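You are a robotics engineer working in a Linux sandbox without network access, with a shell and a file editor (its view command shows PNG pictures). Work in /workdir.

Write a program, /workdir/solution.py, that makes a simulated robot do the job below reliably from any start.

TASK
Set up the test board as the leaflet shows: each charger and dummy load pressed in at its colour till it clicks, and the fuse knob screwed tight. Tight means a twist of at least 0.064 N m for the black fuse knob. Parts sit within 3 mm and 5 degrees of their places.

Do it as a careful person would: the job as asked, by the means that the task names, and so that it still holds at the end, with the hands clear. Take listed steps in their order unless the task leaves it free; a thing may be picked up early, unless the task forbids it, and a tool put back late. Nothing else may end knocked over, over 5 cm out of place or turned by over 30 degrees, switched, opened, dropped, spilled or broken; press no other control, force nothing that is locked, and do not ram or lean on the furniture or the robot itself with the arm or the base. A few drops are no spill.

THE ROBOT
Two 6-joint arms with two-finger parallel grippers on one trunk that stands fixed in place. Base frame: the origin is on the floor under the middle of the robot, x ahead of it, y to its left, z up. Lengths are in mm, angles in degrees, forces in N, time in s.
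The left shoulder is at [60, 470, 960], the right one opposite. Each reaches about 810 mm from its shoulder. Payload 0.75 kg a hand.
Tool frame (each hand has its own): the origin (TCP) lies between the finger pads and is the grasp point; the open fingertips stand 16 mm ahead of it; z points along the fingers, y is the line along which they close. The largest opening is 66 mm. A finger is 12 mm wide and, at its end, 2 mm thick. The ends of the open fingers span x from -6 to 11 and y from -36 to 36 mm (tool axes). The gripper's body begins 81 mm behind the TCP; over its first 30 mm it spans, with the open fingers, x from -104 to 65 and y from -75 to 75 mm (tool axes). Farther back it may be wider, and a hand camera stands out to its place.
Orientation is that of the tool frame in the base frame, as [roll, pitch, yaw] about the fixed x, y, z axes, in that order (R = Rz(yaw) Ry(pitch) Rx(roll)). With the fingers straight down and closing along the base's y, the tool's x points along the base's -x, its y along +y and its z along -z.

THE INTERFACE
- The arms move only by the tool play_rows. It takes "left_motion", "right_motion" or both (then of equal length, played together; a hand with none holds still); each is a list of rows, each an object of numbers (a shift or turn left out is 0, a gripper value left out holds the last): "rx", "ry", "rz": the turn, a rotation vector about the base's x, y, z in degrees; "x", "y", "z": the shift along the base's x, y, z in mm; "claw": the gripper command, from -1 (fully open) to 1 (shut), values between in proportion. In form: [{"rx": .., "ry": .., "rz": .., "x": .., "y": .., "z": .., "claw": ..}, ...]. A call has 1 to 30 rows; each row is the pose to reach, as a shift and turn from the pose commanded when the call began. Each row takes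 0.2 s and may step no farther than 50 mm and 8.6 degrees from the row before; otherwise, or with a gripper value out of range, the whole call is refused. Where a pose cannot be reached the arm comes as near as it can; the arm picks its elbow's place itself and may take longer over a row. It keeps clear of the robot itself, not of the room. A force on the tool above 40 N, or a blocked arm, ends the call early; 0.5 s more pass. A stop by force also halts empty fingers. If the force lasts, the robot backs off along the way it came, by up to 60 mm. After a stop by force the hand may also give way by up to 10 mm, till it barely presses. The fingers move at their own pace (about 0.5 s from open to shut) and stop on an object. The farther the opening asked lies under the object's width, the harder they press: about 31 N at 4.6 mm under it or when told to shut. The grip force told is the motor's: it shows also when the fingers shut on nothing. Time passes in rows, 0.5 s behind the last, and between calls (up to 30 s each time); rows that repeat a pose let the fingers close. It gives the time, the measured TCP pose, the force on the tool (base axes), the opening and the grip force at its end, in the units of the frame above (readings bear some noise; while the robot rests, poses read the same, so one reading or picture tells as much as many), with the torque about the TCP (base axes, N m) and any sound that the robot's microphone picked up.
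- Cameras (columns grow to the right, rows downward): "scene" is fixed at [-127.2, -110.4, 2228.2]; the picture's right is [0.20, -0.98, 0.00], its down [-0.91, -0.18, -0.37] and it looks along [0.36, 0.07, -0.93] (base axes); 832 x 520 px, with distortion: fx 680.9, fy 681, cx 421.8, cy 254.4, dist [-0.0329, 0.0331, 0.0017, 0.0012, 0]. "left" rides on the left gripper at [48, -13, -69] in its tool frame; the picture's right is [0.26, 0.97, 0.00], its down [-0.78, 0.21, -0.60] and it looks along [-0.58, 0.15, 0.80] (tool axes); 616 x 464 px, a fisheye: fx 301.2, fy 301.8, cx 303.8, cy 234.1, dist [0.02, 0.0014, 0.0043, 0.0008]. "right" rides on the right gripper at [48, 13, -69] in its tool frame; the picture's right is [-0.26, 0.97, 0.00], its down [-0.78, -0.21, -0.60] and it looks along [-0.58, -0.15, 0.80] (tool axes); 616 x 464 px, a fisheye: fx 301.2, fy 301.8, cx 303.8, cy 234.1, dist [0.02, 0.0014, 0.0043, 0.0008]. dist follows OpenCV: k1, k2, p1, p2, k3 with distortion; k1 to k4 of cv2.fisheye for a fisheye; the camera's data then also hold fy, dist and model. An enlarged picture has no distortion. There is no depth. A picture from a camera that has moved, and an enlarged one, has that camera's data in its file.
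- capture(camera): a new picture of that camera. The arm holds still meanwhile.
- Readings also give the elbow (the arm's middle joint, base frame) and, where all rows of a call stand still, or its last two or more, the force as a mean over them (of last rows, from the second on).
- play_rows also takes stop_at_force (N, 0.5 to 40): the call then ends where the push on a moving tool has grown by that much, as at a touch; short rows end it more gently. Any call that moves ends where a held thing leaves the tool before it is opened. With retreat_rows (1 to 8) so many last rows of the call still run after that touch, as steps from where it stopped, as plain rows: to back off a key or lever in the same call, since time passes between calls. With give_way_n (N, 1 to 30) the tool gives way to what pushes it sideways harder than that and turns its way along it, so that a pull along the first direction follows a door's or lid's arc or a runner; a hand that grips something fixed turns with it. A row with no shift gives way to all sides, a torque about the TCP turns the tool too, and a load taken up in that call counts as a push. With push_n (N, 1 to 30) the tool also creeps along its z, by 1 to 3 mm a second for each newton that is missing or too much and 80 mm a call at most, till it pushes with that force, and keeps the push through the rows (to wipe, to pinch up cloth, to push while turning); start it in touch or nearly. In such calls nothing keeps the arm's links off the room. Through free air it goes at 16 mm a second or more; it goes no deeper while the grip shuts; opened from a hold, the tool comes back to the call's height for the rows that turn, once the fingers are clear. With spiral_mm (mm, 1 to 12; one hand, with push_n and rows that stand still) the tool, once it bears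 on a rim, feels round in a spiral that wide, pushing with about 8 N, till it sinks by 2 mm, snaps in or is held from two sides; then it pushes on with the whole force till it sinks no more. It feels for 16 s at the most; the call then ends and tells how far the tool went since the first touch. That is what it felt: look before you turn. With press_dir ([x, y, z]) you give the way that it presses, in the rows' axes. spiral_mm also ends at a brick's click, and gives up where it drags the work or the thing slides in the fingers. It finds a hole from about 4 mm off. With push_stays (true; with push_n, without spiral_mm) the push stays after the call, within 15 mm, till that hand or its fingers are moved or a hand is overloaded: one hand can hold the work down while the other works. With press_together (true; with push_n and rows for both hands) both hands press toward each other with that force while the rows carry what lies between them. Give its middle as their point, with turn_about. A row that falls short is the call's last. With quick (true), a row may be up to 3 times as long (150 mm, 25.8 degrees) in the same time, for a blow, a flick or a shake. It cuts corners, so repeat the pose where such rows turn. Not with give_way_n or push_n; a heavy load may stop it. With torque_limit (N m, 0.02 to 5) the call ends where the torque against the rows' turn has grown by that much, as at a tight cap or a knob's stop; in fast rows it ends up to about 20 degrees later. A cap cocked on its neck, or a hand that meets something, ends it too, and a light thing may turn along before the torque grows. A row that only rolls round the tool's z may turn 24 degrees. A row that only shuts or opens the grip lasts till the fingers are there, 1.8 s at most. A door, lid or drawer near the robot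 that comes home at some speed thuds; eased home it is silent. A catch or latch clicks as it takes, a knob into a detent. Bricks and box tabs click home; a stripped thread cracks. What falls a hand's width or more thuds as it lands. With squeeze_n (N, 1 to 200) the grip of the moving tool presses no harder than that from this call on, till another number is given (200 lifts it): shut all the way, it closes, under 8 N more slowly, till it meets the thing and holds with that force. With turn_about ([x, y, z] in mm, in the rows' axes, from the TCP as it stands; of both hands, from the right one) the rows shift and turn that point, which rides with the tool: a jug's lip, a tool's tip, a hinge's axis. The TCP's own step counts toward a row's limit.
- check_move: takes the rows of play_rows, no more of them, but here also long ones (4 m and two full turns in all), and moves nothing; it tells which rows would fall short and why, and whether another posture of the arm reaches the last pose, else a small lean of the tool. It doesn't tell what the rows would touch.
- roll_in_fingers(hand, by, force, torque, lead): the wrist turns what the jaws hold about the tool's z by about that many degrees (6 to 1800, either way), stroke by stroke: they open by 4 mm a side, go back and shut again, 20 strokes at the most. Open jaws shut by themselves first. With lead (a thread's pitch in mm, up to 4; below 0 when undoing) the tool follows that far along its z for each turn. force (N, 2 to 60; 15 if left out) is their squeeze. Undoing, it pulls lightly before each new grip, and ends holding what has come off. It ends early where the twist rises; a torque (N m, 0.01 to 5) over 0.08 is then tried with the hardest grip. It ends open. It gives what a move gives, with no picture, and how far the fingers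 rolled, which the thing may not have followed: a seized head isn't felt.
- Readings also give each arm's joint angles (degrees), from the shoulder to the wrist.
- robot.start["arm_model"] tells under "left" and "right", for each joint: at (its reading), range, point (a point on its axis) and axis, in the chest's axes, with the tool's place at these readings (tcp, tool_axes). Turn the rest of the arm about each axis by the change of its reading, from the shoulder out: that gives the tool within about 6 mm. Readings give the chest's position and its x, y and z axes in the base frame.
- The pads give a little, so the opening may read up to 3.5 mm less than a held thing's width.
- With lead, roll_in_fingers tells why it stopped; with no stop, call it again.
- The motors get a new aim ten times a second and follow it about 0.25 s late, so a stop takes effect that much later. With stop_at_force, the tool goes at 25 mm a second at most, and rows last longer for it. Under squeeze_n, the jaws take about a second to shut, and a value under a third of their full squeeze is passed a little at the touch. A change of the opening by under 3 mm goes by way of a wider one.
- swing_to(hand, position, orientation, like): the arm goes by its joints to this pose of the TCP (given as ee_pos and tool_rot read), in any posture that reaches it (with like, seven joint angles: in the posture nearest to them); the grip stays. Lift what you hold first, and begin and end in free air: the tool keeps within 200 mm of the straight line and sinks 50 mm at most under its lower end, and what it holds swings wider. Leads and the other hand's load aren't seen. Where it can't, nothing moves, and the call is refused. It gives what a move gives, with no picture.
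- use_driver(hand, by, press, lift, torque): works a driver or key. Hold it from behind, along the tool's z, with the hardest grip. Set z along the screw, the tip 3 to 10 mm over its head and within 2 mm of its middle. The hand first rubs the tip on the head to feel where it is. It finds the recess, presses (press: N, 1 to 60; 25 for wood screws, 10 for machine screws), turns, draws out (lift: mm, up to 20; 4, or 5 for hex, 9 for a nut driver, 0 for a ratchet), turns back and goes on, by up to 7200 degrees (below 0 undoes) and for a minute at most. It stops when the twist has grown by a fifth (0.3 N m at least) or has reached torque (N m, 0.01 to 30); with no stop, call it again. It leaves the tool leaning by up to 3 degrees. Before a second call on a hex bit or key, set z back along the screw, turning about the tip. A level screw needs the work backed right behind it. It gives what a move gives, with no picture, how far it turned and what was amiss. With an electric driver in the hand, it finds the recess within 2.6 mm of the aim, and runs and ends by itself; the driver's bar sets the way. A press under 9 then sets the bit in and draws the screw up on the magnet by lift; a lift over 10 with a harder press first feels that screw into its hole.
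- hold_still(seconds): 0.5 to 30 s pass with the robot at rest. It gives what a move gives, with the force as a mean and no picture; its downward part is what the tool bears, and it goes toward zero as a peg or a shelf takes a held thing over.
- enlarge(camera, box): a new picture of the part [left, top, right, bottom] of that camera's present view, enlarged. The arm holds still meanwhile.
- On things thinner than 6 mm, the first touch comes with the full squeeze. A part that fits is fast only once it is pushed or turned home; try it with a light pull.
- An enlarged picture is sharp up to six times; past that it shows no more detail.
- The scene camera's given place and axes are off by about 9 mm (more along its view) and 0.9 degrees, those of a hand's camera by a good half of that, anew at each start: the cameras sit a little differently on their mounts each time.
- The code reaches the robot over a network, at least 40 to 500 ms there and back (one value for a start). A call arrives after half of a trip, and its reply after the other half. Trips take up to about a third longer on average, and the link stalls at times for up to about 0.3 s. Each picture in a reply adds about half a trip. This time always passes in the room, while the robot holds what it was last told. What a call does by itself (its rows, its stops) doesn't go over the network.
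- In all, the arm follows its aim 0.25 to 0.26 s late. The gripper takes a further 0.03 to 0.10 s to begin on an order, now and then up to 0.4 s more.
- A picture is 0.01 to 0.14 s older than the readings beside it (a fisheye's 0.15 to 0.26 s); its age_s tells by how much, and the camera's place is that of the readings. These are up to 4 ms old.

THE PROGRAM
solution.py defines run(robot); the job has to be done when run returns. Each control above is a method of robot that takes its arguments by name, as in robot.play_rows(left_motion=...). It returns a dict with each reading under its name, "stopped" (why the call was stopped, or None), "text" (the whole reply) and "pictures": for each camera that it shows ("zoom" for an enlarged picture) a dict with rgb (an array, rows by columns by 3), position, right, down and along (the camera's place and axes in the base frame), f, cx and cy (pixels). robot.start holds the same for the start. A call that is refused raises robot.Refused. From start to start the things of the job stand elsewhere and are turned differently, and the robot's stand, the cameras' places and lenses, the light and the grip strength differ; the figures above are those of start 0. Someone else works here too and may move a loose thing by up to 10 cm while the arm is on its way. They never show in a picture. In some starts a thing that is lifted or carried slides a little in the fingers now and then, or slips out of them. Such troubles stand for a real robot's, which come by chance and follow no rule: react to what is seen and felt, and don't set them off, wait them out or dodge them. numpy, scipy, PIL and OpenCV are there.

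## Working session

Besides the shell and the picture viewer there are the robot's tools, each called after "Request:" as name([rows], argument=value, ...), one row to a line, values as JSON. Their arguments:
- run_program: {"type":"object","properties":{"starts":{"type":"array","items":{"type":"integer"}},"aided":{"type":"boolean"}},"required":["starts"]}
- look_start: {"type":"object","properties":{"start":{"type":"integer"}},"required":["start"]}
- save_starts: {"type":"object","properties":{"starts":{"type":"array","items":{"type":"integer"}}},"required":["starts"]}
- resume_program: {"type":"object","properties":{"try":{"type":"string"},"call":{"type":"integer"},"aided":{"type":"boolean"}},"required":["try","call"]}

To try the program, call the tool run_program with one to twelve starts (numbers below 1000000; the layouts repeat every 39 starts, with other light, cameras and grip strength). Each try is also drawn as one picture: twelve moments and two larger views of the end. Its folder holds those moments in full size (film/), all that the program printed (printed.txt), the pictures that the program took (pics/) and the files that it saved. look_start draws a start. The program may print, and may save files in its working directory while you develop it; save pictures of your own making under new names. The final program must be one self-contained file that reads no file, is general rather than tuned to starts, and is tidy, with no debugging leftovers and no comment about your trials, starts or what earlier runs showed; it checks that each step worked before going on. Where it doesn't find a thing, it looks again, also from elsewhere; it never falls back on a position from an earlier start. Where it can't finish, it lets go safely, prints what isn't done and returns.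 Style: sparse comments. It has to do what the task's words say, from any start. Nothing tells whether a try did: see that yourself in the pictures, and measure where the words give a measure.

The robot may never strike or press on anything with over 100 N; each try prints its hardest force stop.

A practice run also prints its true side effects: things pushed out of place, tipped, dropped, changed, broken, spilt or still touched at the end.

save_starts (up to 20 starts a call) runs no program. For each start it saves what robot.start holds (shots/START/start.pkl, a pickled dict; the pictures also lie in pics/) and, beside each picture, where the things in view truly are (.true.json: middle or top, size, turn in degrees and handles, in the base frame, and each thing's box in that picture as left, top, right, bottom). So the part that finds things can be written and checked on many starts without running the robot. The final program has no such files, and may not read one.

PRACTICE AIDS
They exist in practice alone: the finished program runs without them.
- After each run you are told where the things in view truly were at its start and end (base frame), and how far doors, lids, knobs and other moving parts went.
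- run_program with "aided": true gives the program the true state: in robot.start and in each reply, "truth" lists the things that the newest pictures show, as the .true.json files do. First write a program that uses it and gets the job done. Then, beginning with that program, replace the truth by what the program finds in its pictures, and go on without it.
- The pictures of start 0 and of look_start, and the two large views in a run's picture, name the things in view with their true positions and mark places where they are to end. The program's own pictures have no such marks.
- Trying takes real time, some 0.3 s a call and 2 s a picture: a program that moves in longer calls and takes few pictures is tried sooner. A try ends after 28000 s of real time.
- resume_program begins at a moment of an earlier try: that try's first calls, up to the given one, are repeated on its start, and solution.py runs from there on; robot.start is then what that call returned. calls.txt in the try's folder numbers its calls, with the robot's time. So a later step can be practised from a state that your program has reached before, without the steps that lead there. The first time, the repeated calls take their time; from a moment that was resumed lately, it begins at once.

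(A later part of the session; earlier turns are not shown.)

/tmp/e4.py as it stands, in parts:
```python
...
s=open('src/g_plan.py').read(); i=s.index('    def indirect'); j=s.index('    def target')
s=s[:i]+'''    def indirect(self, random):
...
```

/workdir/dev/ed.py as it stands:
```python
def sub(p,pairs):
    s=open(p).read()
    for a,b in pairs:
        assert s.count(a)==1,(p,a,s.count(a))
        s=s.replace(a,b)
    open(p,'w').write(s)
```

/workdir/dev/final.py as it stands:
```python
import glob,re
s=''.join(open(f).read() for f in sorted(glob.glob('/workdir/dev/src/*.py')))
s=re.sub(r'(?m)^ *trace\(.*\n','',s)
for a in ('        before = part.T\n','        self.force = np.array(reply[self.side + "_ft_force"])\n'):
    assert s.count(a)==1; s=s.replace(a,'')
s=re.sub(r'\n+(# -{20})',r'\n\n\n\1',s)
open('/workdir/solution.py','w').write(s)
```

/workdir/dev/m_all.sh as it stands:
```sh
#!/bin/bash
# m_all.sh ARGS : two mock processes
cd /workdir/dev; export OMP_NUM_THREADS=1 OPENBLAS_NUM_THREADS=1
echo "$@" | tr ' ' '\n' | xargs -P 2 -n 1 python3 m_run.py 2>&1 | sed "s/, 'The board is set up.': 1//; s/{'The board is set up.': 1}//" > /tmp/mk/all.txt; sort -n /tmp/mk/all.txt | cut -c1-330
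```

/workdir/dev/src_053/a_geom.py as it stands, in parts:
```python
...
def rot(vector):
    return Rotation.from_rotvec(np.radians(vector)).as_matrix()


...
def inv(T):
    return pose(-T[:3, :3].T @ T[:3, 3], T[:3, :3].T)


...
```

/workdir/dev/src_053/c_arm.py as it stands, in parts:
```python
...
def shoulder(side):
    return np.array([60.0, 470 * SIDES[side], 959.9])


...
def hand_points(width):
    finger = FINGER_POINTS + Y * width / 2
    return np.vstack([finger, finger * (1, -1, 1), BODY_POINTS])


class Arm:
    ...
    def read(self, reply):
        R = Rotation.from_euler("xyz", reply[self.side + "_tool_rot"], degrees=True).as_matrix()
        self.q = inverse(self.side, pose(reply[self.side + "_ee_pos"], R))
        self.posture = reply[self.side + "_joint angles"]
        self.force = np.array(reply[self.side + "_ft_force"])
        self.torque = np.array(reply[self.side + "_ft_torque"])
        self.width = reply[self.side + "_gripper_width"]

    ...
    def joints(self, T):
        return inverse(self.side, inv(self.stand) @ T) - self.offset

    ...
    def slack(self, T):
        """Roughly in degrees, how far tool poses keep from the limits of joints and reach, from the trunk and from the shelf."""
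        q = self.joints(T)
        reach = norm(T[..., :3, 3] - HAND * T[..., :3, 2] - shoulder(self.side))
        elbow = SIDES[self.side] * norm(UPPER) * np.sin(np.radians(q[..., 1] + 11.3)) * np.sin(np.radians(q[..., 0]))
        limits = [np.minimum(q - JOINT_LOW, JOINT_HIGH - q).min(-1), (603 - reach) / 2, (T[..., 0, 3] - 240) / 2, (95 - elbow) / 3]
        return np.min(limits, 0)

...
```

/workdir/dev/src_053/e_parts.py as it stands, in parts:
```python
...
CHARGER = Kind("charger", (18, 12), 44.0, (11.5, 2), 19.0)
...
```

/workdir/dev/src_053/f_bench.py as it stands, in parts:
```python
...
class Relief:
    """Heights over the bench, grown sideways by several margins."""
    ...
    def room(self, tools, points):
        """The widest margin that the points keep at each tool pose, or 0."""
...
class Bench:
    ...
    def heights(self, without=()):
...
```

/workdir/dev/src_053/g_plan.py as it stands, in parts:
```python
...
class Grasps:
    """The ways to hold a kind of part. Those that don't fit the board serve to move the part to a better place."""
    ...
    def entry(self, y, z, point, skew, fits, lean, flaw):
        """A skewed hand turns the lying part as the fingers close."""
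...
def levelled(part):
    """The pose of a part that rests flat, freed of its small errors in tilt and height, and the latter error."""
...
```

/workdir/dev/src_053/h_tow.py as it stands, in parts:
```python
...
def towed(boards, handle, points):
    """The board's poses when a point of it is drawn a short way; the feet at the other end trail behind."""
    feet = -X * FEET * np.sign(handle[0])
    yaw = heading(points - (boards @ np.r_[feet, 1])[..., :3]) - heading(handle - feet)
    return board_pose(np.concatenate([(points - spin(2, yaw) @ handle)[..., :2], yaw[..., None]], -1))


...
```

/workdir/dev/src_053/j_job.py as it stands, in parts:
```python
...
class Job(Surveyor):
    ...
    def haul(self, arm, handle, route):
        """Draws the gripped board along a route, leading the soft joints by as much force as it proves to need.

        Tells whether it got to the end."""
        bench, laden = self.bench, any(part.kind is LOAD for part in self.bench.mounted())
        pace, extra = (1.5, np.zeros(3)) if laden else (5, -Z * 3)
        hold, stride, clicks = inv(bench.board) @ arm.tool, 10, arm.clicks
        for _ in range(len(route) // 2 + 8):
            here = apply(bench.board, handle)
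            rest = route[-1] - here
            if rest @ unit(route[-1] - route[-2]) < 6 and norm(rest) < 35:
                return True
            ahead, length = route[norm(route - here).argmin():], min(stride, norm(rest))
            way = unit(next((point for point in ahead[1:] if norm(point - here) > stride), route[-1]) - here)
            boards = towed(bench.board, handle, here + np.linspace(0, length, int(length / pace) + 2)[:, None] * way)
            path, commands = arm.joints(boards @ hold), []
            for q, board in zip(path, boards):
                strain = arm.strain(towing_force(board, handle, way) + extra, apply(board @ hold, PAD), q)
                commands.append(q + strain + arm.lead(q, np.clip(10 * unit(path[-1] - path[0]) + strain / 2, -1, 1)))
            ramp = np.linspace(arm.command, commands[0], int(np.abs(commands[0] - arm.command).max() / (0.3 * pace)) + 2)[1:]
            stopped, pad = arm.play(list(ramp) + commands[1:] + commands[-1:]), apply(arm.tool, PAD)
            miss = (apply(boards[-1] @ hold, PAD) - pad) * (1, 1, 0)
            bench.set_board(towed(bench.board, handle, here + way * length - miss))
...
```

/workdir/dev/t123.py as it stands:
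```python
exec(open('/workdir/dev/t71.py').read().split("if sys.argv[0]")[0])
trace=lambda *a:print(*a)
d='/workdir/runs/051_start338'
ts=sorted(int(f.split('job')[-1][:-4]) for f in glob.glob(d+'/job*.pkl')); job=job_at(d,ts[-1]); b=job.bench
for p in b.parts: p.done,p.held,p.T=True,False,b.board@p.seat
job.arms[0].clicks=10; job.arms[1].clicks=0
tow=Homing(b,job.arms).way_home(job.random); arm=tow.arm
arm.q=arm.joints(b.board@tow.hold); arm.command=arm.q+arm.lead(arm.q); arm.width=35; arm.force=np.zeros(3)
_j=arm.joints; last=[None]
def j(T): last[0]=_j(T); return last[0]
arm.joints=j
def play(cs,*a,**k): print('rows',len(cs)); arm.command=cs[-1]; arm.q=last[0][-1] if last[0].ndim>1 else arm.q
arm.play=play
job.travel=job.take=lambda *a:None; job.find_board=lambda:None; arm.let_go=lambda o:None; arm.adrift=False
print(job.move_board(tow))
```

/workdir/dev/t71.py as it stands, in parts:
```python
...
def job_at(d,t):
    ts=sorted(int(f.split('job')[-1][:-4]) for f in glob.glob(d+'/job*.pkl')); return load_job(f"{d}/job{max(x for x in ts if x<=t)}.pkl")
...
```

```bash
cd /workdir/dev; cat > t127.py <<'E'
exec(open('/workdir/dev/t71.py').read().split("if sys.argv[0]")[0])
trace=lambda *a:None
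d='/workdir/runs/052_start355'
job=job_at(d,559); b=job.bench; part=b.parts[2]; arm=job.arms[0]; g=Grasps(CHARGER)
T,_=levelled(part); rel=Relief(b.heights([part]),above=1.5)
E=[];K=[]
for lean,flip,aside,skew in itertools.product((42,48,52,55,58),(1,-1),(-8,-13),(0,-15,15,-25,25,-32,32)):
    E.append(g.entry(Z*flip,rot(Z*lean)@-Y,np.array([aside,9+lean/18,22]),skew,False,90,0)); K.append((lean,flip,aside,skew))
tools=np.array([T@e[1] for e in E]); s=arm.slack(tools); r=rel.room(tools,hand_points(66))
for k in np.argsort(-s+100*(r==0))[:8]: print(K[k],s[k].round(1),r[k],E[k][3],arm.joints(tools[k]).round(0))
E
python3 t127.py | cut -c1-200; PYTHONPATH=. python3 - <<'E'
from ed import sub
sub('src/j_job.py',[
('''        pace, extra = (1.5, np.zeros(3)) if laden else (5, -Z * 3)
        hold, stride, clicks = inv(bench.board) @ arm.tool, 10, arm.clicks
''','''        hold, extra, stride, clicks = inv(bench.board) @ arm.tool, -Z * (0 if laden else 3), 10, arm.clicks
'''),
('''            boards = towed(bench.board, handle, here + np.linspace(0, length, int(length / pace)''','''            pace = 1.5 if laden or way @ (here - shoulder(arm.side)) > 0 else 5
            boards = towed(bench.board, handle, here + np.linspace(0, length, int(length / pace)'''),
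])
E
sed -n 20,50p src/j_job.py; grep -n "^X, Y, Z" src/a_geom.py; python3 t123.py | tail -3
```

```text
(52, 1, -13, 15) -6.5 4 59 [-24.  75.  29.  43.  35. 129.]
(58, -1, -8, 15) -7.0 2 56 [-25.  76.  31.  56.  30. -62.]
(55, -1, -8, 15) -9.1 2 56 [-24.  78.  25.  45.  34. -52.]
(52, 1, -8, 15) -10.1 4 56 [-24.  79.  22.  40.  37. 133.]
(48, 1, -13, 15) -12.5 4 59 [-24.  81.  15.  32.  44. 141.]
(42, 1, -13, -32) -12.8 10 70 [ -13.   82.   11.  -24.   55. -137.]
(42, 1, -8, -25) -12.8 10 62 [ -14.   82.   11.  -18.   51. -146.]
(42, -1, -13, -15) -12.8 10 59 [-17.  81.  11.  -8.  49.  17.]
        self.screwed, self.twists, self.tight, self.loose = 0, [], False, False

    # The board

    def haul(self, arm, handle, route):
        """Draws the gripped board along a route, leading the soft joints by as much force as it proves to need.

        Tells whether it got to the end."""
        bench, laden = self.bench, any(part.kind is LOAD for part in self.bench.mounted())
        hold, extra, stride, clicks = inv(bench.board) @ arm.tool, -Z * (0 if laden else 3), 10, arm.clicks
        for _ in range(len(route) // 2 + 8):
            here = apply(bench.board, handle)
            rest = route[-1] - here
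            if rest @ unit(route[-1] - route[-2]) < 6 and norm(rest) < 35:
                return True
            ahead, length = route[norm(route - here).argmin():], min(stride, norm(rest))
            way = unit(next((point for point in ahead[1:] if norm(point - here) > stride), route[-1]) - here)
            pace = 1.5 if laden or way @ (here - shoulder(arm.side)) > 0 else 5
            boards = towed(bench.board, handle, here + np.linspace(0, length, int(length / pace) + 2)[:, None] * way)
            path, commands = arm.joints(boards @ hold), []
            for q, board in zip(path, boards):
                strain = arm.strain(towing_force(board, handle, way) + extra, apply(board @ hold, PAD), q)
                commands.append(q + strain + arm.lead(q, np.clip(10 * unit(path[-1] - path[0]) + strain / 2, -1, 1)))
            ramp = np.linspace(arm.command, commands[0], int(np.abs(commands[0] - arm.command).max() / (0.3 * pace)) + 2)[1:]
            stopped, pad = arm.play(list(ramp) + commands[1:] + commands[-1:]), apply(arm.tool, PAD)
            miss = (apply(boards[-1] @ hold, PAD) - pad) * (1, 1, 0)
            bench.set_board(towed(bench.board, handle, here + way * length - miss))
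            trace('haul', place_of(bench.board), miss, extra, arm.command - arm.q, arm.width, arm.force, norm(arm.force))
            if not 31 < arm.width < 40:
                raise Trouble("the fingers have lost their hold")
            if stopped or arm.clicks < clicks:
13:X, Y, Z = np.eye(3)
expected [555.89  61.7   65.04]
found [555.89  61.7   65.04] (np.float64(34.75316221291244), np.float64(14.615051871529266))
True
```

```bash
cd /workdir/dev; rm -rf src_054; cp -r src src_054; (./m_all.sh 29 10) 2>&1 | tail -3; python3 final.py; cp ../solution.py final_054.py; cd ..; md5sum solution.py; wc -l solution.py; python3 -m pyflakes solution.py 2>&1 | head; grep -nE "trace|pickle|open\(|\.force\b|import " solution.py; python3 -c "
import importlib.util as u; s=u.spec_from_file_location('s','/workdir/solution.py'); m=u.module_from_spec(s); import sys; sys.modules['s']=m; s.loader.exec_module(m); print(m.run)"; head -14 solution.py; diff <(cat dev/final_051.py) solution.py | grep '^>' | grep -E '"""|#'; awk 'length>140' solution.py | wc -l
```

```text
10 OK  cpu 12 t 791 pics 52 tows 2 grips 15  {'black knob could not be lined up': 3}
29 OK  cpu 14 t 777 pics 52 tows 4 grips 17 {'clutter': 14} {'there is no way to mount blue charger': 2}
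6b733755c11623fac86062690c2590b2  solution.py
2214 solution.py
python3.13: No module named pyflakes
2:import contextlib
3:import copy
4:import itertools
5:from dataclasses import dataclass
7:import cv2
8:import numpy as np
9:from scipy import ndimage
10:from scipy.optimize import least_squares
11:from scipy.spatial.transform import Rotation
<function run at 0x7fc4c30d8f40>
"""Sets up the charger test board: chargers first, then dummy loads, then the fuse knob."""
import contextlib
import copy
import itertools
from dataclasses import dataclass

import cv2
import numpy as np
from scipy import ndimage
from scipy.optimize import least_squares
from scipy.spatial.transform import Rotation

X, Y, Z = np.eye(3)
TABLE = 750.0
>         """Whether the board is away from where it was found."""
>         """A tow that opens the way for a second one, if both together are below the given cost."""
>         """The best tow, or as a last resort the first of two; None if the board lies well enough."""
>     """Judges places of the finished board by how far they are from where it was found."""
>         """Draws the gripped board along a route, leading the soft joints by as much force as it proves to need.
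>         Tells whether it got to the end."""
>         """Tows the board by a mounted charger and looks where it has got to; tells whether that went as planned."""
>         """Brings the board, if need be, to where the arms can do the work on these parts."""
>         """Tows the board toward the place where it was found; a tow that fails uses up more of the tries."""
1
```

Request:
run_program(starts=[400,401,402,403,404,405,406,407])

```text
start 400: the program ran to its end; ended at 918 s after 457 calls; force stops 0; side effects: none; picture: runs/053_start400/film.png
truly, at the start (base frame, mm): test board middle [520.0, -13.0, 772.0], turned -84.0 degrees; red charger middle [560.0, 266.0, 788.0], turned -90.0 degrees; red dummy load middle [489.0, -343.0, 792.0], turned -90.0 degrees; white charger middle [423.0, 453.0, 762.0], turned 165.0 degrees; white dummy load middle [621.0, -275.0, 792.0], turned -90.0 degrees; blue charger middle [635.0, 175.0, 762.0], turned 131.0 degrees; blue dummy load middle [489.0, -275.0, 792.0], turned -90.0 degrees; yellow charger middle [560.0, 334.0, 788.0], turned -90.0 degrees; yellow dummy load middle [555.0, -343.0, 792.0], turned -90.0 degrees; green charger middle [494.0, 266.0, 788.0], turned -90.0 degrees; green dummy load middle [555.0, -275.0, 792.0], turned -90.0 degrees; black fuse knob middle [694.0, -356.0, 769.0], turned 133.0 degrees; load block middle [555.0, -309.0, 763.0], turned -90.0 degrees; charger block middle [560.0, 300.0, 763.0], turned -90.0 degrees
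truly, at the end (base frame, mm): test board middle [505.0, -23.0, 772.0], turned -75.0 degrees; red charger middle [477.0, 124.0, 807.0], turned -75.0 degrees; red dummy load middle [477.0, 124.0, 855.0], turned -75.0 degrees; white charger middle [492.0, 66.0, 808.0], turned -75.0 degrees; white dummy load middle [492.0, 66.0, 855.0], turned -75.0 degrees; blue charger middle [507.0, 8.0, 807.0], turned -75.0 degrees; blue dummy load middle [507.0, 8.0, 855.0], turned -75.0 degrees; yellow charger middle [522.0, -50.0, 807.0], turned -75.0 degrees; yellow dummy load middle [522.0, -50.0, 855.0], turned -76.0 degrees; green charger middle [538.0, -108.0, 807.0], turned 105.0 degrees; green dummy load middle [538.0, -108.0, 855.0], turned -75.0 degrees; black fuse knob middle [554.0, -169.0, 795.0], turned -28.0 degrees; free end of the full spare tape roll middle [374.0, 689.0, 984.0], turned to 0.0 degrees (shut -10.0, open 178.0); full spare tape roll middle [360.0, 750.0, 984.0], turned -90.0 degrees
truly, parts that move: free end of the full spare tape roll turns from -10 (shut) to 178 (open) degrees: 0 at the start, 0 to 0 on the way, 0 at the end; twelve volt two amp adapter box lid turns from 0 (shut) to 170 (open) degrees: -0 at the start, -0 to -0 on the way, -0 at the end; gashed adapter box lid turns from 0 (shut) to 170 (open) degrees: -0 at the start, -0 to -0 on the way, -0 at the end; flat adapter box lid turns from 0 (shut) to 170 (open) degrees: -0 at the start, -0 to -0 on the way, -0 at the end; long box lid turns from 0 (shut) to 170 (open) degrees: -0 at the start, -0 to -0 on the way, -0 at the end; small flat box lid turns from 0 (shut) to 170 (open) degrees: -0 at the start, -0 to -0 on the way, -0 at the end; free end of the packing tape roll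 turns from -10 (shut) to 178 (open) degrees: 0 at the start, 0 to 0 on the way, 0 at the end
Trying again: the white charger is no longer where it was
Trying again: the black knob is no longer where it was
Trying again: the black knob is no longer where it was
The board is set up.

start 401: the program ran to its end; ended at 1103 s after 592 calls; force stops 0; side effects: none; picture: runs/053_start401/film.png
truly, at the start (base frame, mm): test board middle [518.0, -5.0, 772.0], turned -78.0 degrees; red charger middle [510.0, 266.0, 788.0], turned -90.0 degrees; red dummy load middle [427.0, -354.0, 792.0], turned -91.0 degrees; white charger middle [469.0, 463.0, 762.0], turned 160.0 degrees; white dummy load middle [561.0, -289.0, 792.0], turned -91.0 degrees; blue charger middle [676.0, 326.0, 762.0], turned 102.0 degrees; blue dummy load middle [429.0, -286.0, 792.0], turned -91.0 degrees; yellow charger middle [525.0, 409.0, 762.0], turned -89.0 degrees; yellow dummy load middle [493.0, -356.0, 792.0], turned -91.0 degrees; green charger middle [444.0, 266.0, 788.0], turned -90.0 degrees; green dummy load middle [495.0, -288.0, 792.0], turned -91.0 degrees; black fuse knob middle [621.0, -283.0, 769.0], turned -124.0 degrees; load block middle [494.0, -322.0, 763.0], turned -91.0 degrees; charger block middle [510.0, 300.0, 763.0], turned -90.0 degrees
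truly, at the end (base frame, mm): test board middle [502.0, 4.0, 772.0], turned -70.0 degrees; red charger middle [461.0, 148.0, 807.0], turned -70.0 degrees; red dummy load middle [461.0, 148.0, 855.0], turned 110.0 degrees; white charger middle [481.0, 92.0, 808.0], turned 110.0 degrees; white dummy load middle [482.0, 91.0, 855.0], turned -70.0 degrees; blue charger middle [501.0, 35.0, 807.0], turned -70.0 degrees; blue dummy load middle [501.0, 35.0, 855.0], turned -70.0 degrees; yellow charger middle [522.0, -21.0, 808.0], turned -70.0 degrees; yellow dummy load middle [522.0, -21.0, 855.0], turned -70.0 degrees; green charger middle [542.0, -77.0, 807.0], turned 110.0 degrees; green dummy load middle [542.0, -77.0, 855.0], turned -70.0 degrees; black fuse knob middle [563.0, -137.0, 795.0], turned 94.0 degrees; free end of the full spare tape roll middle [324.0, 689.0, 984.0], turned to 0.0 degrees (shut -10.0, open 178.0); full spare tape roll middle [310.0, 750.0, 984.0], turned -90.0 degrees; twelve volt two amp adapter box middle [100.0, 760.0, 984.0], turned -87.0 degrees; free end of the part-used amber tape roll middle [325.0, 898.0, 984.0], turned to 0.0 degrees (shut -10.0, open 178.0)
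truly, parts that move: free end of the full spare tape roll turns from -10 (shut) to 178 (open) degrees: 0 at the start, 0 to 0 on the way, 0 at the end; twelve volt two amp adapter box lid turns from 0 (shut) to 170 (open) degrees: -0 at the start, -0 to -0 on the way, -0 at the end; flat adapter box lid turns from 0 (shut) to 170 (open) degrees: -0 at the start, -0 to -0 on the way, -0 at the end; gashed adapter box lid turns from 0 (shut) to 170 (open) degrees: -0 at the start, -0 to -0 on the way, -0 at the end; long box lid turns from 0 (shut) to 170 (open) degrees: -0 at the start, -0 to -0 on the way, -0 at the end; small flat box lid turns from 0 (shut) to 170 (open) degrees: -0 at the start, -0 to -0 on the way, -0 at the end; free end of the part-used amber tape roll turns from -10 (shut) to 178 (open) degrees: 0 at the start, 0 to 0 on the way, 0 at the end
Trying again: the red load did not go home
Trying again: the seat of the red load was not where it should be
The board is set up.

start 402: the program ran to its end; ended at 796 s after 370 calls; force stops 0; side effects: none; picture: runs/053_start402/film.png
truly, at the start (base frame, mm): test board middle [460.0, 79.0, 772.0], turned -174.0 degrees; red charger middle [510.0, 316.0, 788.0], turned -90.0 degrees; red dummy load middle [409.0, -299.0, 792.0], turned -95.0 degrees; white charger middle [444.0, 384.0, 788.0], turned -90.0 degrees; white dummy load middle [546.0, -242.0, 792.0], turned -95.0 degrees; blue charger middle [601.0, 223.0, 762.0], turned -75.0 degrees; blue dummy load middle [415.0, -231.0, 792.0], turned -95.0 degrees; yellow charger middle [510.0, 384.0, 788.0], turned -90.0 degrees; yellow dummy load middle [475.0, -304.0, 792.0], turned -95.0 degrees; green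 charger middle [355.0, 234.0, 762.0], turned 130.0 degrees; green dummy load middle [481.0, -236.0, 792.0], turned -95.0 degrees; black fuse knob middle [635.0, -170.0, 769.0], turned 93.0 degrees; charger block middle [510.0, 350.0, 763.0], turned -90.0 degrees; packing tape roll middle [639.0, 524.0, 774.0], turned -90.0 degrees; free end of the packing tape roll middle [620.0, 583.0, 774.0], turned to 0.0 degrees (shut -10.0, open 178.0); load block middle [478.0, -270.0, 763.0], turned -95.0 degrees
truly, at the end (base frame, mm): test board middle [454.0, 70.0, 772.0], turned -171.0 degrees; red charger middle [603.0, 82.0, 807.0], turned 9.0 degrees; red dummy load middle [603.0, 82.0, 855.0], turned -172.0 degrees; white charger middle [544.0, 73.0, 807.0], turned -171.0 degrees; white dummy load middle [544.0, 73.0, 855.0], turned -172.0 degrees; blue charger middle [485.0, 64.0, 807.0], turned 9.0 degrees; blue dummy load middle [485.0, 64.0, 855.0], turned 9.0 degrees; yellow charger middle [425.0, 55.0, 807.0], turned -171.0 degrees; yellow dummy load middle [425.0, 55.0, 855.0], turned -172.0 degrees; green charger middle [366.0, 47.0, 808.0], turned -171.0 degrees; green dummy load middle [366.0, 47.0, 855.0], turned -171.0 degrees; black fuse knob middle [304.0, 37.0, 795.0], turned -72.0 degrees; charger block middle [510.0, 350.0, 763.0], turned -90.0 degrees
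truly, parts that move: free end of the packing tape roll turns from -10 (shut) to 178 (open) degrees: 0 at the start, 0 to 0 on the way, 0 at the end; small flat box lid turns from 0 (shut) to 170 (open) degrees: -0 at the start, -0 to -0 on the way, -0 at the end; gashed adapter box lid turns from 0 (shut) to 170 (open) degrees: -0 at the start, -0 to -0 on the way, -0 at the end; twelve volt two amp adapter box lid turns from 0 (shut) to 170 (open) degrees: -0 at the start, -0 to -0 on the way, -0 at the end; free end of the full spare tape roll turns from -10 (shut) to 178 (open) degrees: 0 at the start, 0 to 0 on the way, 0 at the end; flat adapter box lid turns from 0 (shut) to 170 (open) degrees: -0 at the start, -0 to -0 on the way, -0 at the end; long box lid turns from 0 (shut) to 170 (open) degrees: -0 at the start, -0 to -0 on the way, -0 at the end
The board is set up.

start 403: the program ran to its end; ended at 865 s after 426 calls; force stops 1, the hardest at 40 N; side effects: none; picture: runs/053_start403/film.png
truly, at the start (base frame, mm): test board middle [473.0, -2.0, 772.0], turned -70.0 degrees; red charger middle [510.0, 266.0, 788.0], turned -90.0 degrees; red dummy load middle [445.0, -391.0, 792.0], turned -79.0 degrees; white charger middle [433.0, 394.0, 762.0], turned 89.0 degrees; white dummy load middle [562.0, -299.0, 792.0], turned -79.0 degrees; blue charger middle [639.0, 307.0, 762.0], turned -1.0 degrees; blue dummy load middle [432.0, -324.0, 792.0], turned -79.0 degrees; yellow charger middle [474.0, 471.0, 762.0], turned -12.0 degrees; yellow dummy load middle [510.0, -378.0, 792.0], turned -79.0 degrees; green charger middle [444.0, 266.0, 788.0], turned -90.0 degrees; green dummy load middle [497.0, -312.0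, 792.0], turned -79.0 degrees; black fuse knob middle [650.0, -318.0, 768.0], turned 93.0 degrees; charger block middle [510.0, 300.0, 763.0], turned -90.0 degrees; load block middle [503.0, -345.0, 763.0], turned -79.0 degrees
truly, at the end (base frame, mm): test board middle [446.0, 5.0, 772.0], turned -59.0 degrees; red charger middle [377.0, 138.0, 808.0], turned -59.0 degrees; red dummy load middle [377.0, 138.0, 855.0], turned 121.0 degrees; white charger middle [408.0, 87.0, 807.0], turned -59.0 degrees; white dummy load middle [408.0, 87.0, 855.0], turned -59.0 degrees; blue charger middle [439.0, 35.0, 807.0], turned -59.0 degrees; blue dummy load middle [439.0, 35.0, 855.0], turned -59.0 degrees; yellow charger middle [470.0, -16.0, 807.0], turned -59.0 degrees; yellow dummy load middle [470.0, -16.0, 855.0], turned -59.0 degrees; green charger middle [501.0, -67.0, 807.0], turned 121.0 degrees; green dummy load middle [501.0, -67.0, 855.0], turned -59.0 degrees; black fuse knob middle [534.0, -121.0, 795.0], turned 65.0 degrees; full spare tape roll middle [310.0, 750.0, 984.0], turned -90.0 degrees; load block middle [503.0, -345.0, 763.0], turned -79.0 degrees
truly, parts that move: free end of the full spare tape roll turns from -10 (shut) to 178 (open) degrees: 0 at the start, 0 to 0 on the way, 0 at the end; gashed adapter box lid turns from 0 (shut) to 170 (open) degrees: -0 at the start, -0 to -0 on the way, -0 at the end; flat adapter box lid turns from 0 (shut) to 170 (open) degrees: -0 at the start, -0 to -0 on the way, -0 at the end; long box lid turns from 0 (shut) to 170 (open) degrees: -0 at the start, -0 to -0 on the way, -0 at the end; small flat box lid turns from 0 (shut) to 170 (open) degrees: -0 at the start, -0 to -0 on the way, -0 at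 the end
Trying again: the blue load did not find its hole
The board is set up.

start 404: the program ran to its end; ended at 1149 s after 531 calls; force stops 0; side effects: none; picture: runs/053_start404/film.png
truly, at the start (base frame, mm): test board middle [566.0, -2.0, 772.0], turned 68.0 degrees; red charger middle [560.0, 266.0, 788.0], turned -90.0 degrees; red dummy load middle [403.0, -369.0, 792.0], turned -91.0 degrees; white charger middle [404.0, 279.0, 762.0], turned -85.0 degrees; white dummy load middle [536.0, -304.0, 792.0], turned -91.0 degrees; blue charger middle [719.0, 276.0, 762.0], turned -92.0 degrees; blue dummy load middle [404.0, -301.0, 792.0], turned -91.0 degrees; yellow charger middle [481.0, 435.0, 762.0], turned 112.0 degrees; yellow dummy load middle [469.0, -371.0, 792.0], turned -91.0 degrees; green charger middle [494.0, 266.0, 788.0], turned -90.0 degrees; green dummy load middle [470.0, -303.0, 792.0], turned -91.0 degrees; black fuse knob middle [686.0, -346.0, 769.0], turned -55.0 degrees; load block middle [470.0, -337.0, 763.0], turned -91.0 degrees; charger block middle [560.0, 300.0, 763.0], turned -90.0 degrees
truly, at the end (base frame, mm): test board middle [555.0, -10.0, 772.0], turned 73.0 degrees; red charger middle [501.0, -150.0, 807.0], turned -107.0 degrees; red dummy load middle [501.0, -150.0, 855.0], turned -107.0 degrees; white charger middle [519.0, -93.0, 807.0], turned 73.0 degrees; white dummy load middle [519.0, -93.0, 855.0], turned -107.0 degrees; blue charger middle [537.0, -36.0, 807.0], turned -107.0 degrees; blue dummy load middle [537.0, -36.0, 855.0], turned -107.0 degrees; yellow charger middle [554.0, 21.0, 807.0], turned -107.0 degrees; yellow dummy load middle [554.0, 21.0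, 855.0], turned -107.0 degrees; green charger middle [572.0, 79.0, 808.0], turned -107.0 degrees; green dummy load middle [572.0, 79.0, 855.0], turned -106.0 degrees; black fuse knob middle [591.0, 139.0, 795.0], turned -46.0 degrees; free end of the full spare tape roll middle [374.0, 690.0, 984.0], turned to 0.0 degrees (shut -10.0, open 178.0); full spare tape roll middle [360.0, 750.0, 984.0], turned -90.0 degrees; load block middle [469.0, -338.0, 763.0], turned -91.0 degrees
truly, parts that move: free end of the full spare tape roll turns from -10 (shut) to 178 (open) degrees: 0 at the start, 0 to 0 on the way, 0 at the end; twelve volt two amp adapter box lid turns from 0 (shut) to 170 (open) degrees: -0 at the start, -0 to -0 on the way, -0 at the end; flat adapter box lid turns from 0 (shut) to 170 (open) degrees: -0 at the start, -0 to -0 on the way, -0 at the end; gashed adapter box lid turns from 0 (shut) to 170 (open) degrees: -0 at the start, -0 to -0 on the way, -0 at the end; long box lid turns from 0 (shut) to 170 (open) degrees: -0 at the start, -0 to -0 on the way, -0 at the end; small flat box lid turns from 0 (shut) to 170 (open) degrees: -0 at the start, -0 to -0 on the way, -0 at the end
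Trying again: the white charger did not find its hole
Trying again: the white charger did not find its hole
Trying again: the white charger did not find its hole
Trying again: the white charger did not go home
The board is set up.

start 405: the program ran to its end; ended at 990 s after 498 calls; force stops 1, the hardest at 40 N; side effects: none; picture: runs/053_start405/film.png
truly, at the start (base frame, mm): test board middle [547.0, 21.0, 772.0], turned 25.0 degrees; red charger middle [540.0, 148.0, 762.0], turned 135.0 degrees; red dummy load middle [478.0, -374.0, 792.0], turned -98.0 degrees; white charger middle [494.0, 451.0, 762.0], turned -89.0 degrees; white dummy load middle [618.0, -324.0, 792.0], turned -98.0 degrees; blue charger middle [707.0, 241.0, 762.0], turned 120.0 degrees; blue dummy load middle [487.0, -306.0, 792.0], turned -98.0 degrees; yellow charger middle [658.0, 403.0, 762.0], turned -100.0 degrees; yellow dummy load middle [544.0, -382.0, 792.0], turned -98.0 degrees; green charger middle [494.0, 266.0, 788.0], turned -90.0 degrees; green dummy load middle [552.0, -315.0, 792.0], turned -98.0 degrees; black fuse knob middle [729.0, -360.0, 763.0], turned 65.0 degrees; charger block middle [560.0, 300.0, 763.0], turned -90.0 degrees; free end of the full spare tape roll middle [374.0, 689.0, 984.0], turned to 0.0 degrees (shut -10.0, open 178.0); load block middle [548.0, -349.0, 763.0], turned -98.0 degrees; packing tape roll middle [644.0, 509.0, 774.0], turned -96.0 degrees
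truly, at the end (base frame, mm): test board middle [538.0, 9.0, 772.0], turned 35.0 degrees; red charger middle [409.0, -68.0, 808.0], turned 35.0 degrees; red dummy load middle [409.0, -68.0, 855.0], turned -145.0 degrees; white charger middle [458.0, -34.0, 808.0], turned -145.0 degrees; white dummy load middle [458.0, -34.0, 855.0], turned -145.0 degrees; blue charger middle [508.0, 0.0, 808.0], turned -145.0 degrees; blue dummy load middle [508.0, 1.0, 855.0], turned -145.0 degrees; yellow charger middle [557.0, 34.0, 807.0], turned 35.0 degrees; yellow dummy load middle [557.0, 34.0, 855.0], turned -145.0 degrees; green charger middle [606.0, 69.0, 807.0], turned 35.0 degrees; green dummy load middle [606.0, 69.0, 855.0], turned -145.0 degrees; black fuse knob middle [658.0, 104.0, 795.0], turned -34.0 degrees; free end of the full spare tape roll middle [374.0, 689.0, 984.0], turned to 0.0 degrees (shut -10.0, open 178.0); twelve volt two amp adapter box lid middle [150.0, 764.0, 1008.0], turned to -0.0 degrees (shut 0.0, open 170.0); twelve volt two amp adapter box middle [150.0, 760.0, 984.0], turned -87.0 degrees; full spare tape roll middle [360.0, 750.0, 984.0], turned -90.0 degrees
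truly, parts that move: free end of the full spare tape roll turns from -10 (shut) to 178 (open) degrees: 0 at the start, 0 to 0 on the way, 0 at the end; twelve volt two amp adapter box lid turns from 0 (shut) to 170 (open) degrees: -0 at the start, -0 to -0 on the way, -0 at the end; flat adapter box lid turns from 0 (shut) to 170 (open) degrees: -0 at the start, -0 to -0 on the way, -0 at the end; gashed adapter box lid turns from 0 (shut) to 170 (open) degrees: -0 at the start, -0 to -0 on the way, -0 at the end; long box lid turns from 0 (shut) to 170 (open) degrees: -0 at the start, -0 to -0 on the way, -0 at the end; small flat box lid turns from 0 (shut) to 170 (open) degrees: -0 at the start, -0 to -0 on the way, -0 at the end
Trying again: the yellow charger did not find its hole
Trying again: the knob did not get tight
The board is set up.

start 406: the program ran to its end; ended at 950 s after 467 calls; force stops 0; side effects: none; picture: runs/053_start406/film.png
truly, at the start (base frame, mm): test board middle [522.0, 19.0, 772.0], turned -176.0 degrees; red charger middle [513.0, 229.0, 762.0], turned -123.0 degrees; red dummy load middle [409.0, -254.0, 792.0], turned -108.0 degrees; white charger middle [354.0, 395.0, 762.0], turned -34.0 degrees; white dummy load middle [556.0, -230.0, 792.0], turned -108.0 degrees; blue charger middle [657.0, 291.0, 762.0], turned -160.0 degrees; blue dummy load middle [431.0, -189.0, 792.0], turned -108.0 degrees; yellow charger middle [510.0, 384.0, 788.0], turned -90.0 degrees; yellow dummy load middle [472.0, -274.0, 792.0], turned -108.0 degrees; green charger middle [444.0, 316.0, 788.0], turned -90.0 degrees; green dummy load middle [493.0, -210.0, 792.0], turned -108.0 degrees; black fuse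 knob middle [651.0, -224.0, 769.0], turned 27.0 degrees; charger block middle [510.0, 350.0, 763.0], turned -90.0 degrees; load block middle [483.0, -242.0, 763.0], turned -108.0 degrees; packing tape roll middle [563.0, 541.0, 774.0], turned -96.0 degrees; free end of the full spare tape roll middle [324.0, 739.0, 984.0], turned to 0.0 degrees (shut -10.0, open 178.0)
truly, at the end (base frame, mm): test board middle [511.0, 7.0, 772.0], turned -174.0 degrees; red charger middle [661.0, 14.0, 807.0], turned 6.0 degrees; red dummy load middle [661.0, 14.0, 855.0], turned 7.0 degrees; white charger middle [601.0, 7.0, 807.0], turned 6.0 degrees; white dummy load middle [601.0, 7.0, 855.0], turned -174.0 degrees; blue charger middle [542.0, 0.0, 808.0], turned 6.0 degrees; blue dummy load middle [542.0, 0.0, 855.0], turned -173.0 degrees; yellow charger middle [482.0, -6.0, 807.0], turned 6.0 degrees; yellow dummy load middle [482.0, -6.0, 855.0], turned -174.0 degrees; green charger middle [422.0, -13.0, 808.0], turned -174.0 degrees; green dummy load middle [422.0, -13.0, 855.0], turned -173.0 degrees; black fuse knob middle [360.0, -20.0, 795.0], turned 28.0 degrees; free end of the full spare tape roll middle [324.0, 739.0, 984.0], turned to 0.0 degrees (shut -10.0, open 178.0); full spare tape roll middle [310.0, 800.0, 984.0], turned -90.0 degrees; twelve volt two amp adapter box lid middle [100.0, 814.0, 1008.0], turned to -0.0 degrees (shut 0.0, open 170.0); twelve volt two amp adapter box middle [100.0, 810.0, 984.0], turned -87.0 degrees
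truly, parts that move: free end of the full spare tape roll turns from -10 (shut) to 178 (open) degrees: 0 at the start, 0 to 0 on the way, 0 at the end; small flat box lid turns from 0 (shut) to 170 (open) degrees: -0 at the start, -0 to -0 on the way, -0 at the end; twelve volt two amp adapter box lid turns from 0 (shut) to 170 (open) degrees: -0 at the start, -0 to -0 on the way, -0 at the end; gashed adapter box lid turns from 0 (shut) to 170 (open) degrees: -0 at the start, -0 to -0 on the way, -0 at the end; flat adapter box lid turns from 0 (shut) to 170 (open) degrees: -0 at the start, -0 to -0 on the way, -0 at the end; long box lid turns from 0 (shut) to 170 (open) degrees: -0 at the start, -0 to -0 on the way, -0 at the end
Trying again: the red charger did not find its hole
Trying again: the green load did not find its hole
Trying again: the green load did not find its hole
Trying again: the white load did not go home
The board is set up.

start 407: the program ran to its end; ended at 960 s after 486 calls; force stops 1, the hardest at 40 N; side effects: none; picture: runs/053_start407/film.png
truly, at the start (base frame, mm): test board middle [504.0, -15.0, 772.0], turned -144.0 degrees; red charger middle [560.0, 266.0, 788.0], turned -90.0 degrees; red dummy load middle [453.0, -369.0, 792.0], turned -76.0 degrees; white charger middle [463.0, 462.0, 762.0], turned 51.0 degrees; white dummy load middle [565.0, -271.0, 792.0], turned -76.0 degrees; blue charger middle [574.0, 201.0, 762.0], turned -92.0 degrees; blue dummy load middle [437.0, -303.0, 792.0], turned -76.0 degrees; yellow charger middle [572.0, 425.0, 762.0], turned -124.0 degrees; yellow dummy load middle [517.0, -353.0, 792.0], turned -76.0 degrees; green charger middle [494.0,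 266.0, 788.0], turned -90.0 degrees; green dummy load middle [501.0, -287.0, 792.0], turned -76.0 degrees; black fuse knob middle [681.0, -203.0, 769.0], turned -100.0 degrees; load block middle [509.0, -320.0, 763.0], turned -76.0 degrees; charger block middle [560.0, 300.0, 763.0], turned -90.0 degrees
truly, at the end (base frame, mm): test board middle [500.0, -31.0, 772.0], turned -143.0 degrees; red charger middle [626.0, 50.0, 807.0], turned -143.0 degrees; red dummy load middle [627.0, 50.0, 855.0], turned 37.0 degrees; white charger middle [578.0, 15.0, 807.0], turned -143.0 degrees; white dummy load middle [578.0, 15.0, 855.0], turned 36.0 degrees; blue charger middle [530.0, -21.0, 807.0], turned 37.0 degrees; blue dummy load middle [530.0, -21.0, 855.0], turned -143.0 degrees; yellow charger middle [482.0, -57.0, 807.0], turned 37.0 degrees; yellow dummy load middle [482.0, -57.0, 855.0], turned -144.0 degrees; green charger middle [434.0, -93.0, 808.0], turned -143.0 degrees; green dummy load middle [434.0, -93.0, 855.0], turned -143.0 degrees; black fuse knob middle [383.0, -130.0, 795.0], turned 155.0 degrees; free end of the full spare tape roll middle [374.0, 690.0, 984.0], turned to 0.0 degrees (shut -10.0, open 178.0); twelve volt two amp adapter box lid middle [150.0, 764.0, 1008.0], turned to -0.0 degrees (shut 0.0, open 170.0); twelve volt two amp adapter box middle [150.0, 760.0, 984.0], turned -87.0 degrees; full spare tape roll middle [360.0, 750.0, 984.0], turned -90.0 degrees
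truly, parts that move: free end of the full spare tape roll turns from -10 (shut) to 178 (open) degrees: 0 at the start, 0 to 0 on the way, 0 at the end; twelve volt two amp adapter box lid turns from 0 (shut) to 170 (open) degrees: -0 at the start, -0 to -0 on the way, -0 at the end; flat adapter box lid turns from 0 (shut) to 170 (open) degrees: -0 at the start, -0 to -0 on the way, -0 at the end; long box lid turns from 0 (shut) to 170 (open) degrees: -0 at the start, -0 to -0 on the way, -0 at the end; small flat box lid turns from 0 (shut) to 170 (open) degrees: -0 at the start, -0 to -0 on the way, -0 at the end; gashed adapter box lid turns from 0 (shut) to 170 (open) degrees: -0 at the start, -0 to -0 on the way, -0 at the end
Trying again: the blue charger did not find its hole
Trying again: the blue charger did not find its hole
Trying again: the blue charger did not find its hole
The board is set up.
```

```bash
cd /workdir; md5sum solution.py
```

```text
6b733755c11623fac86062690c2590b2  solution.py
```

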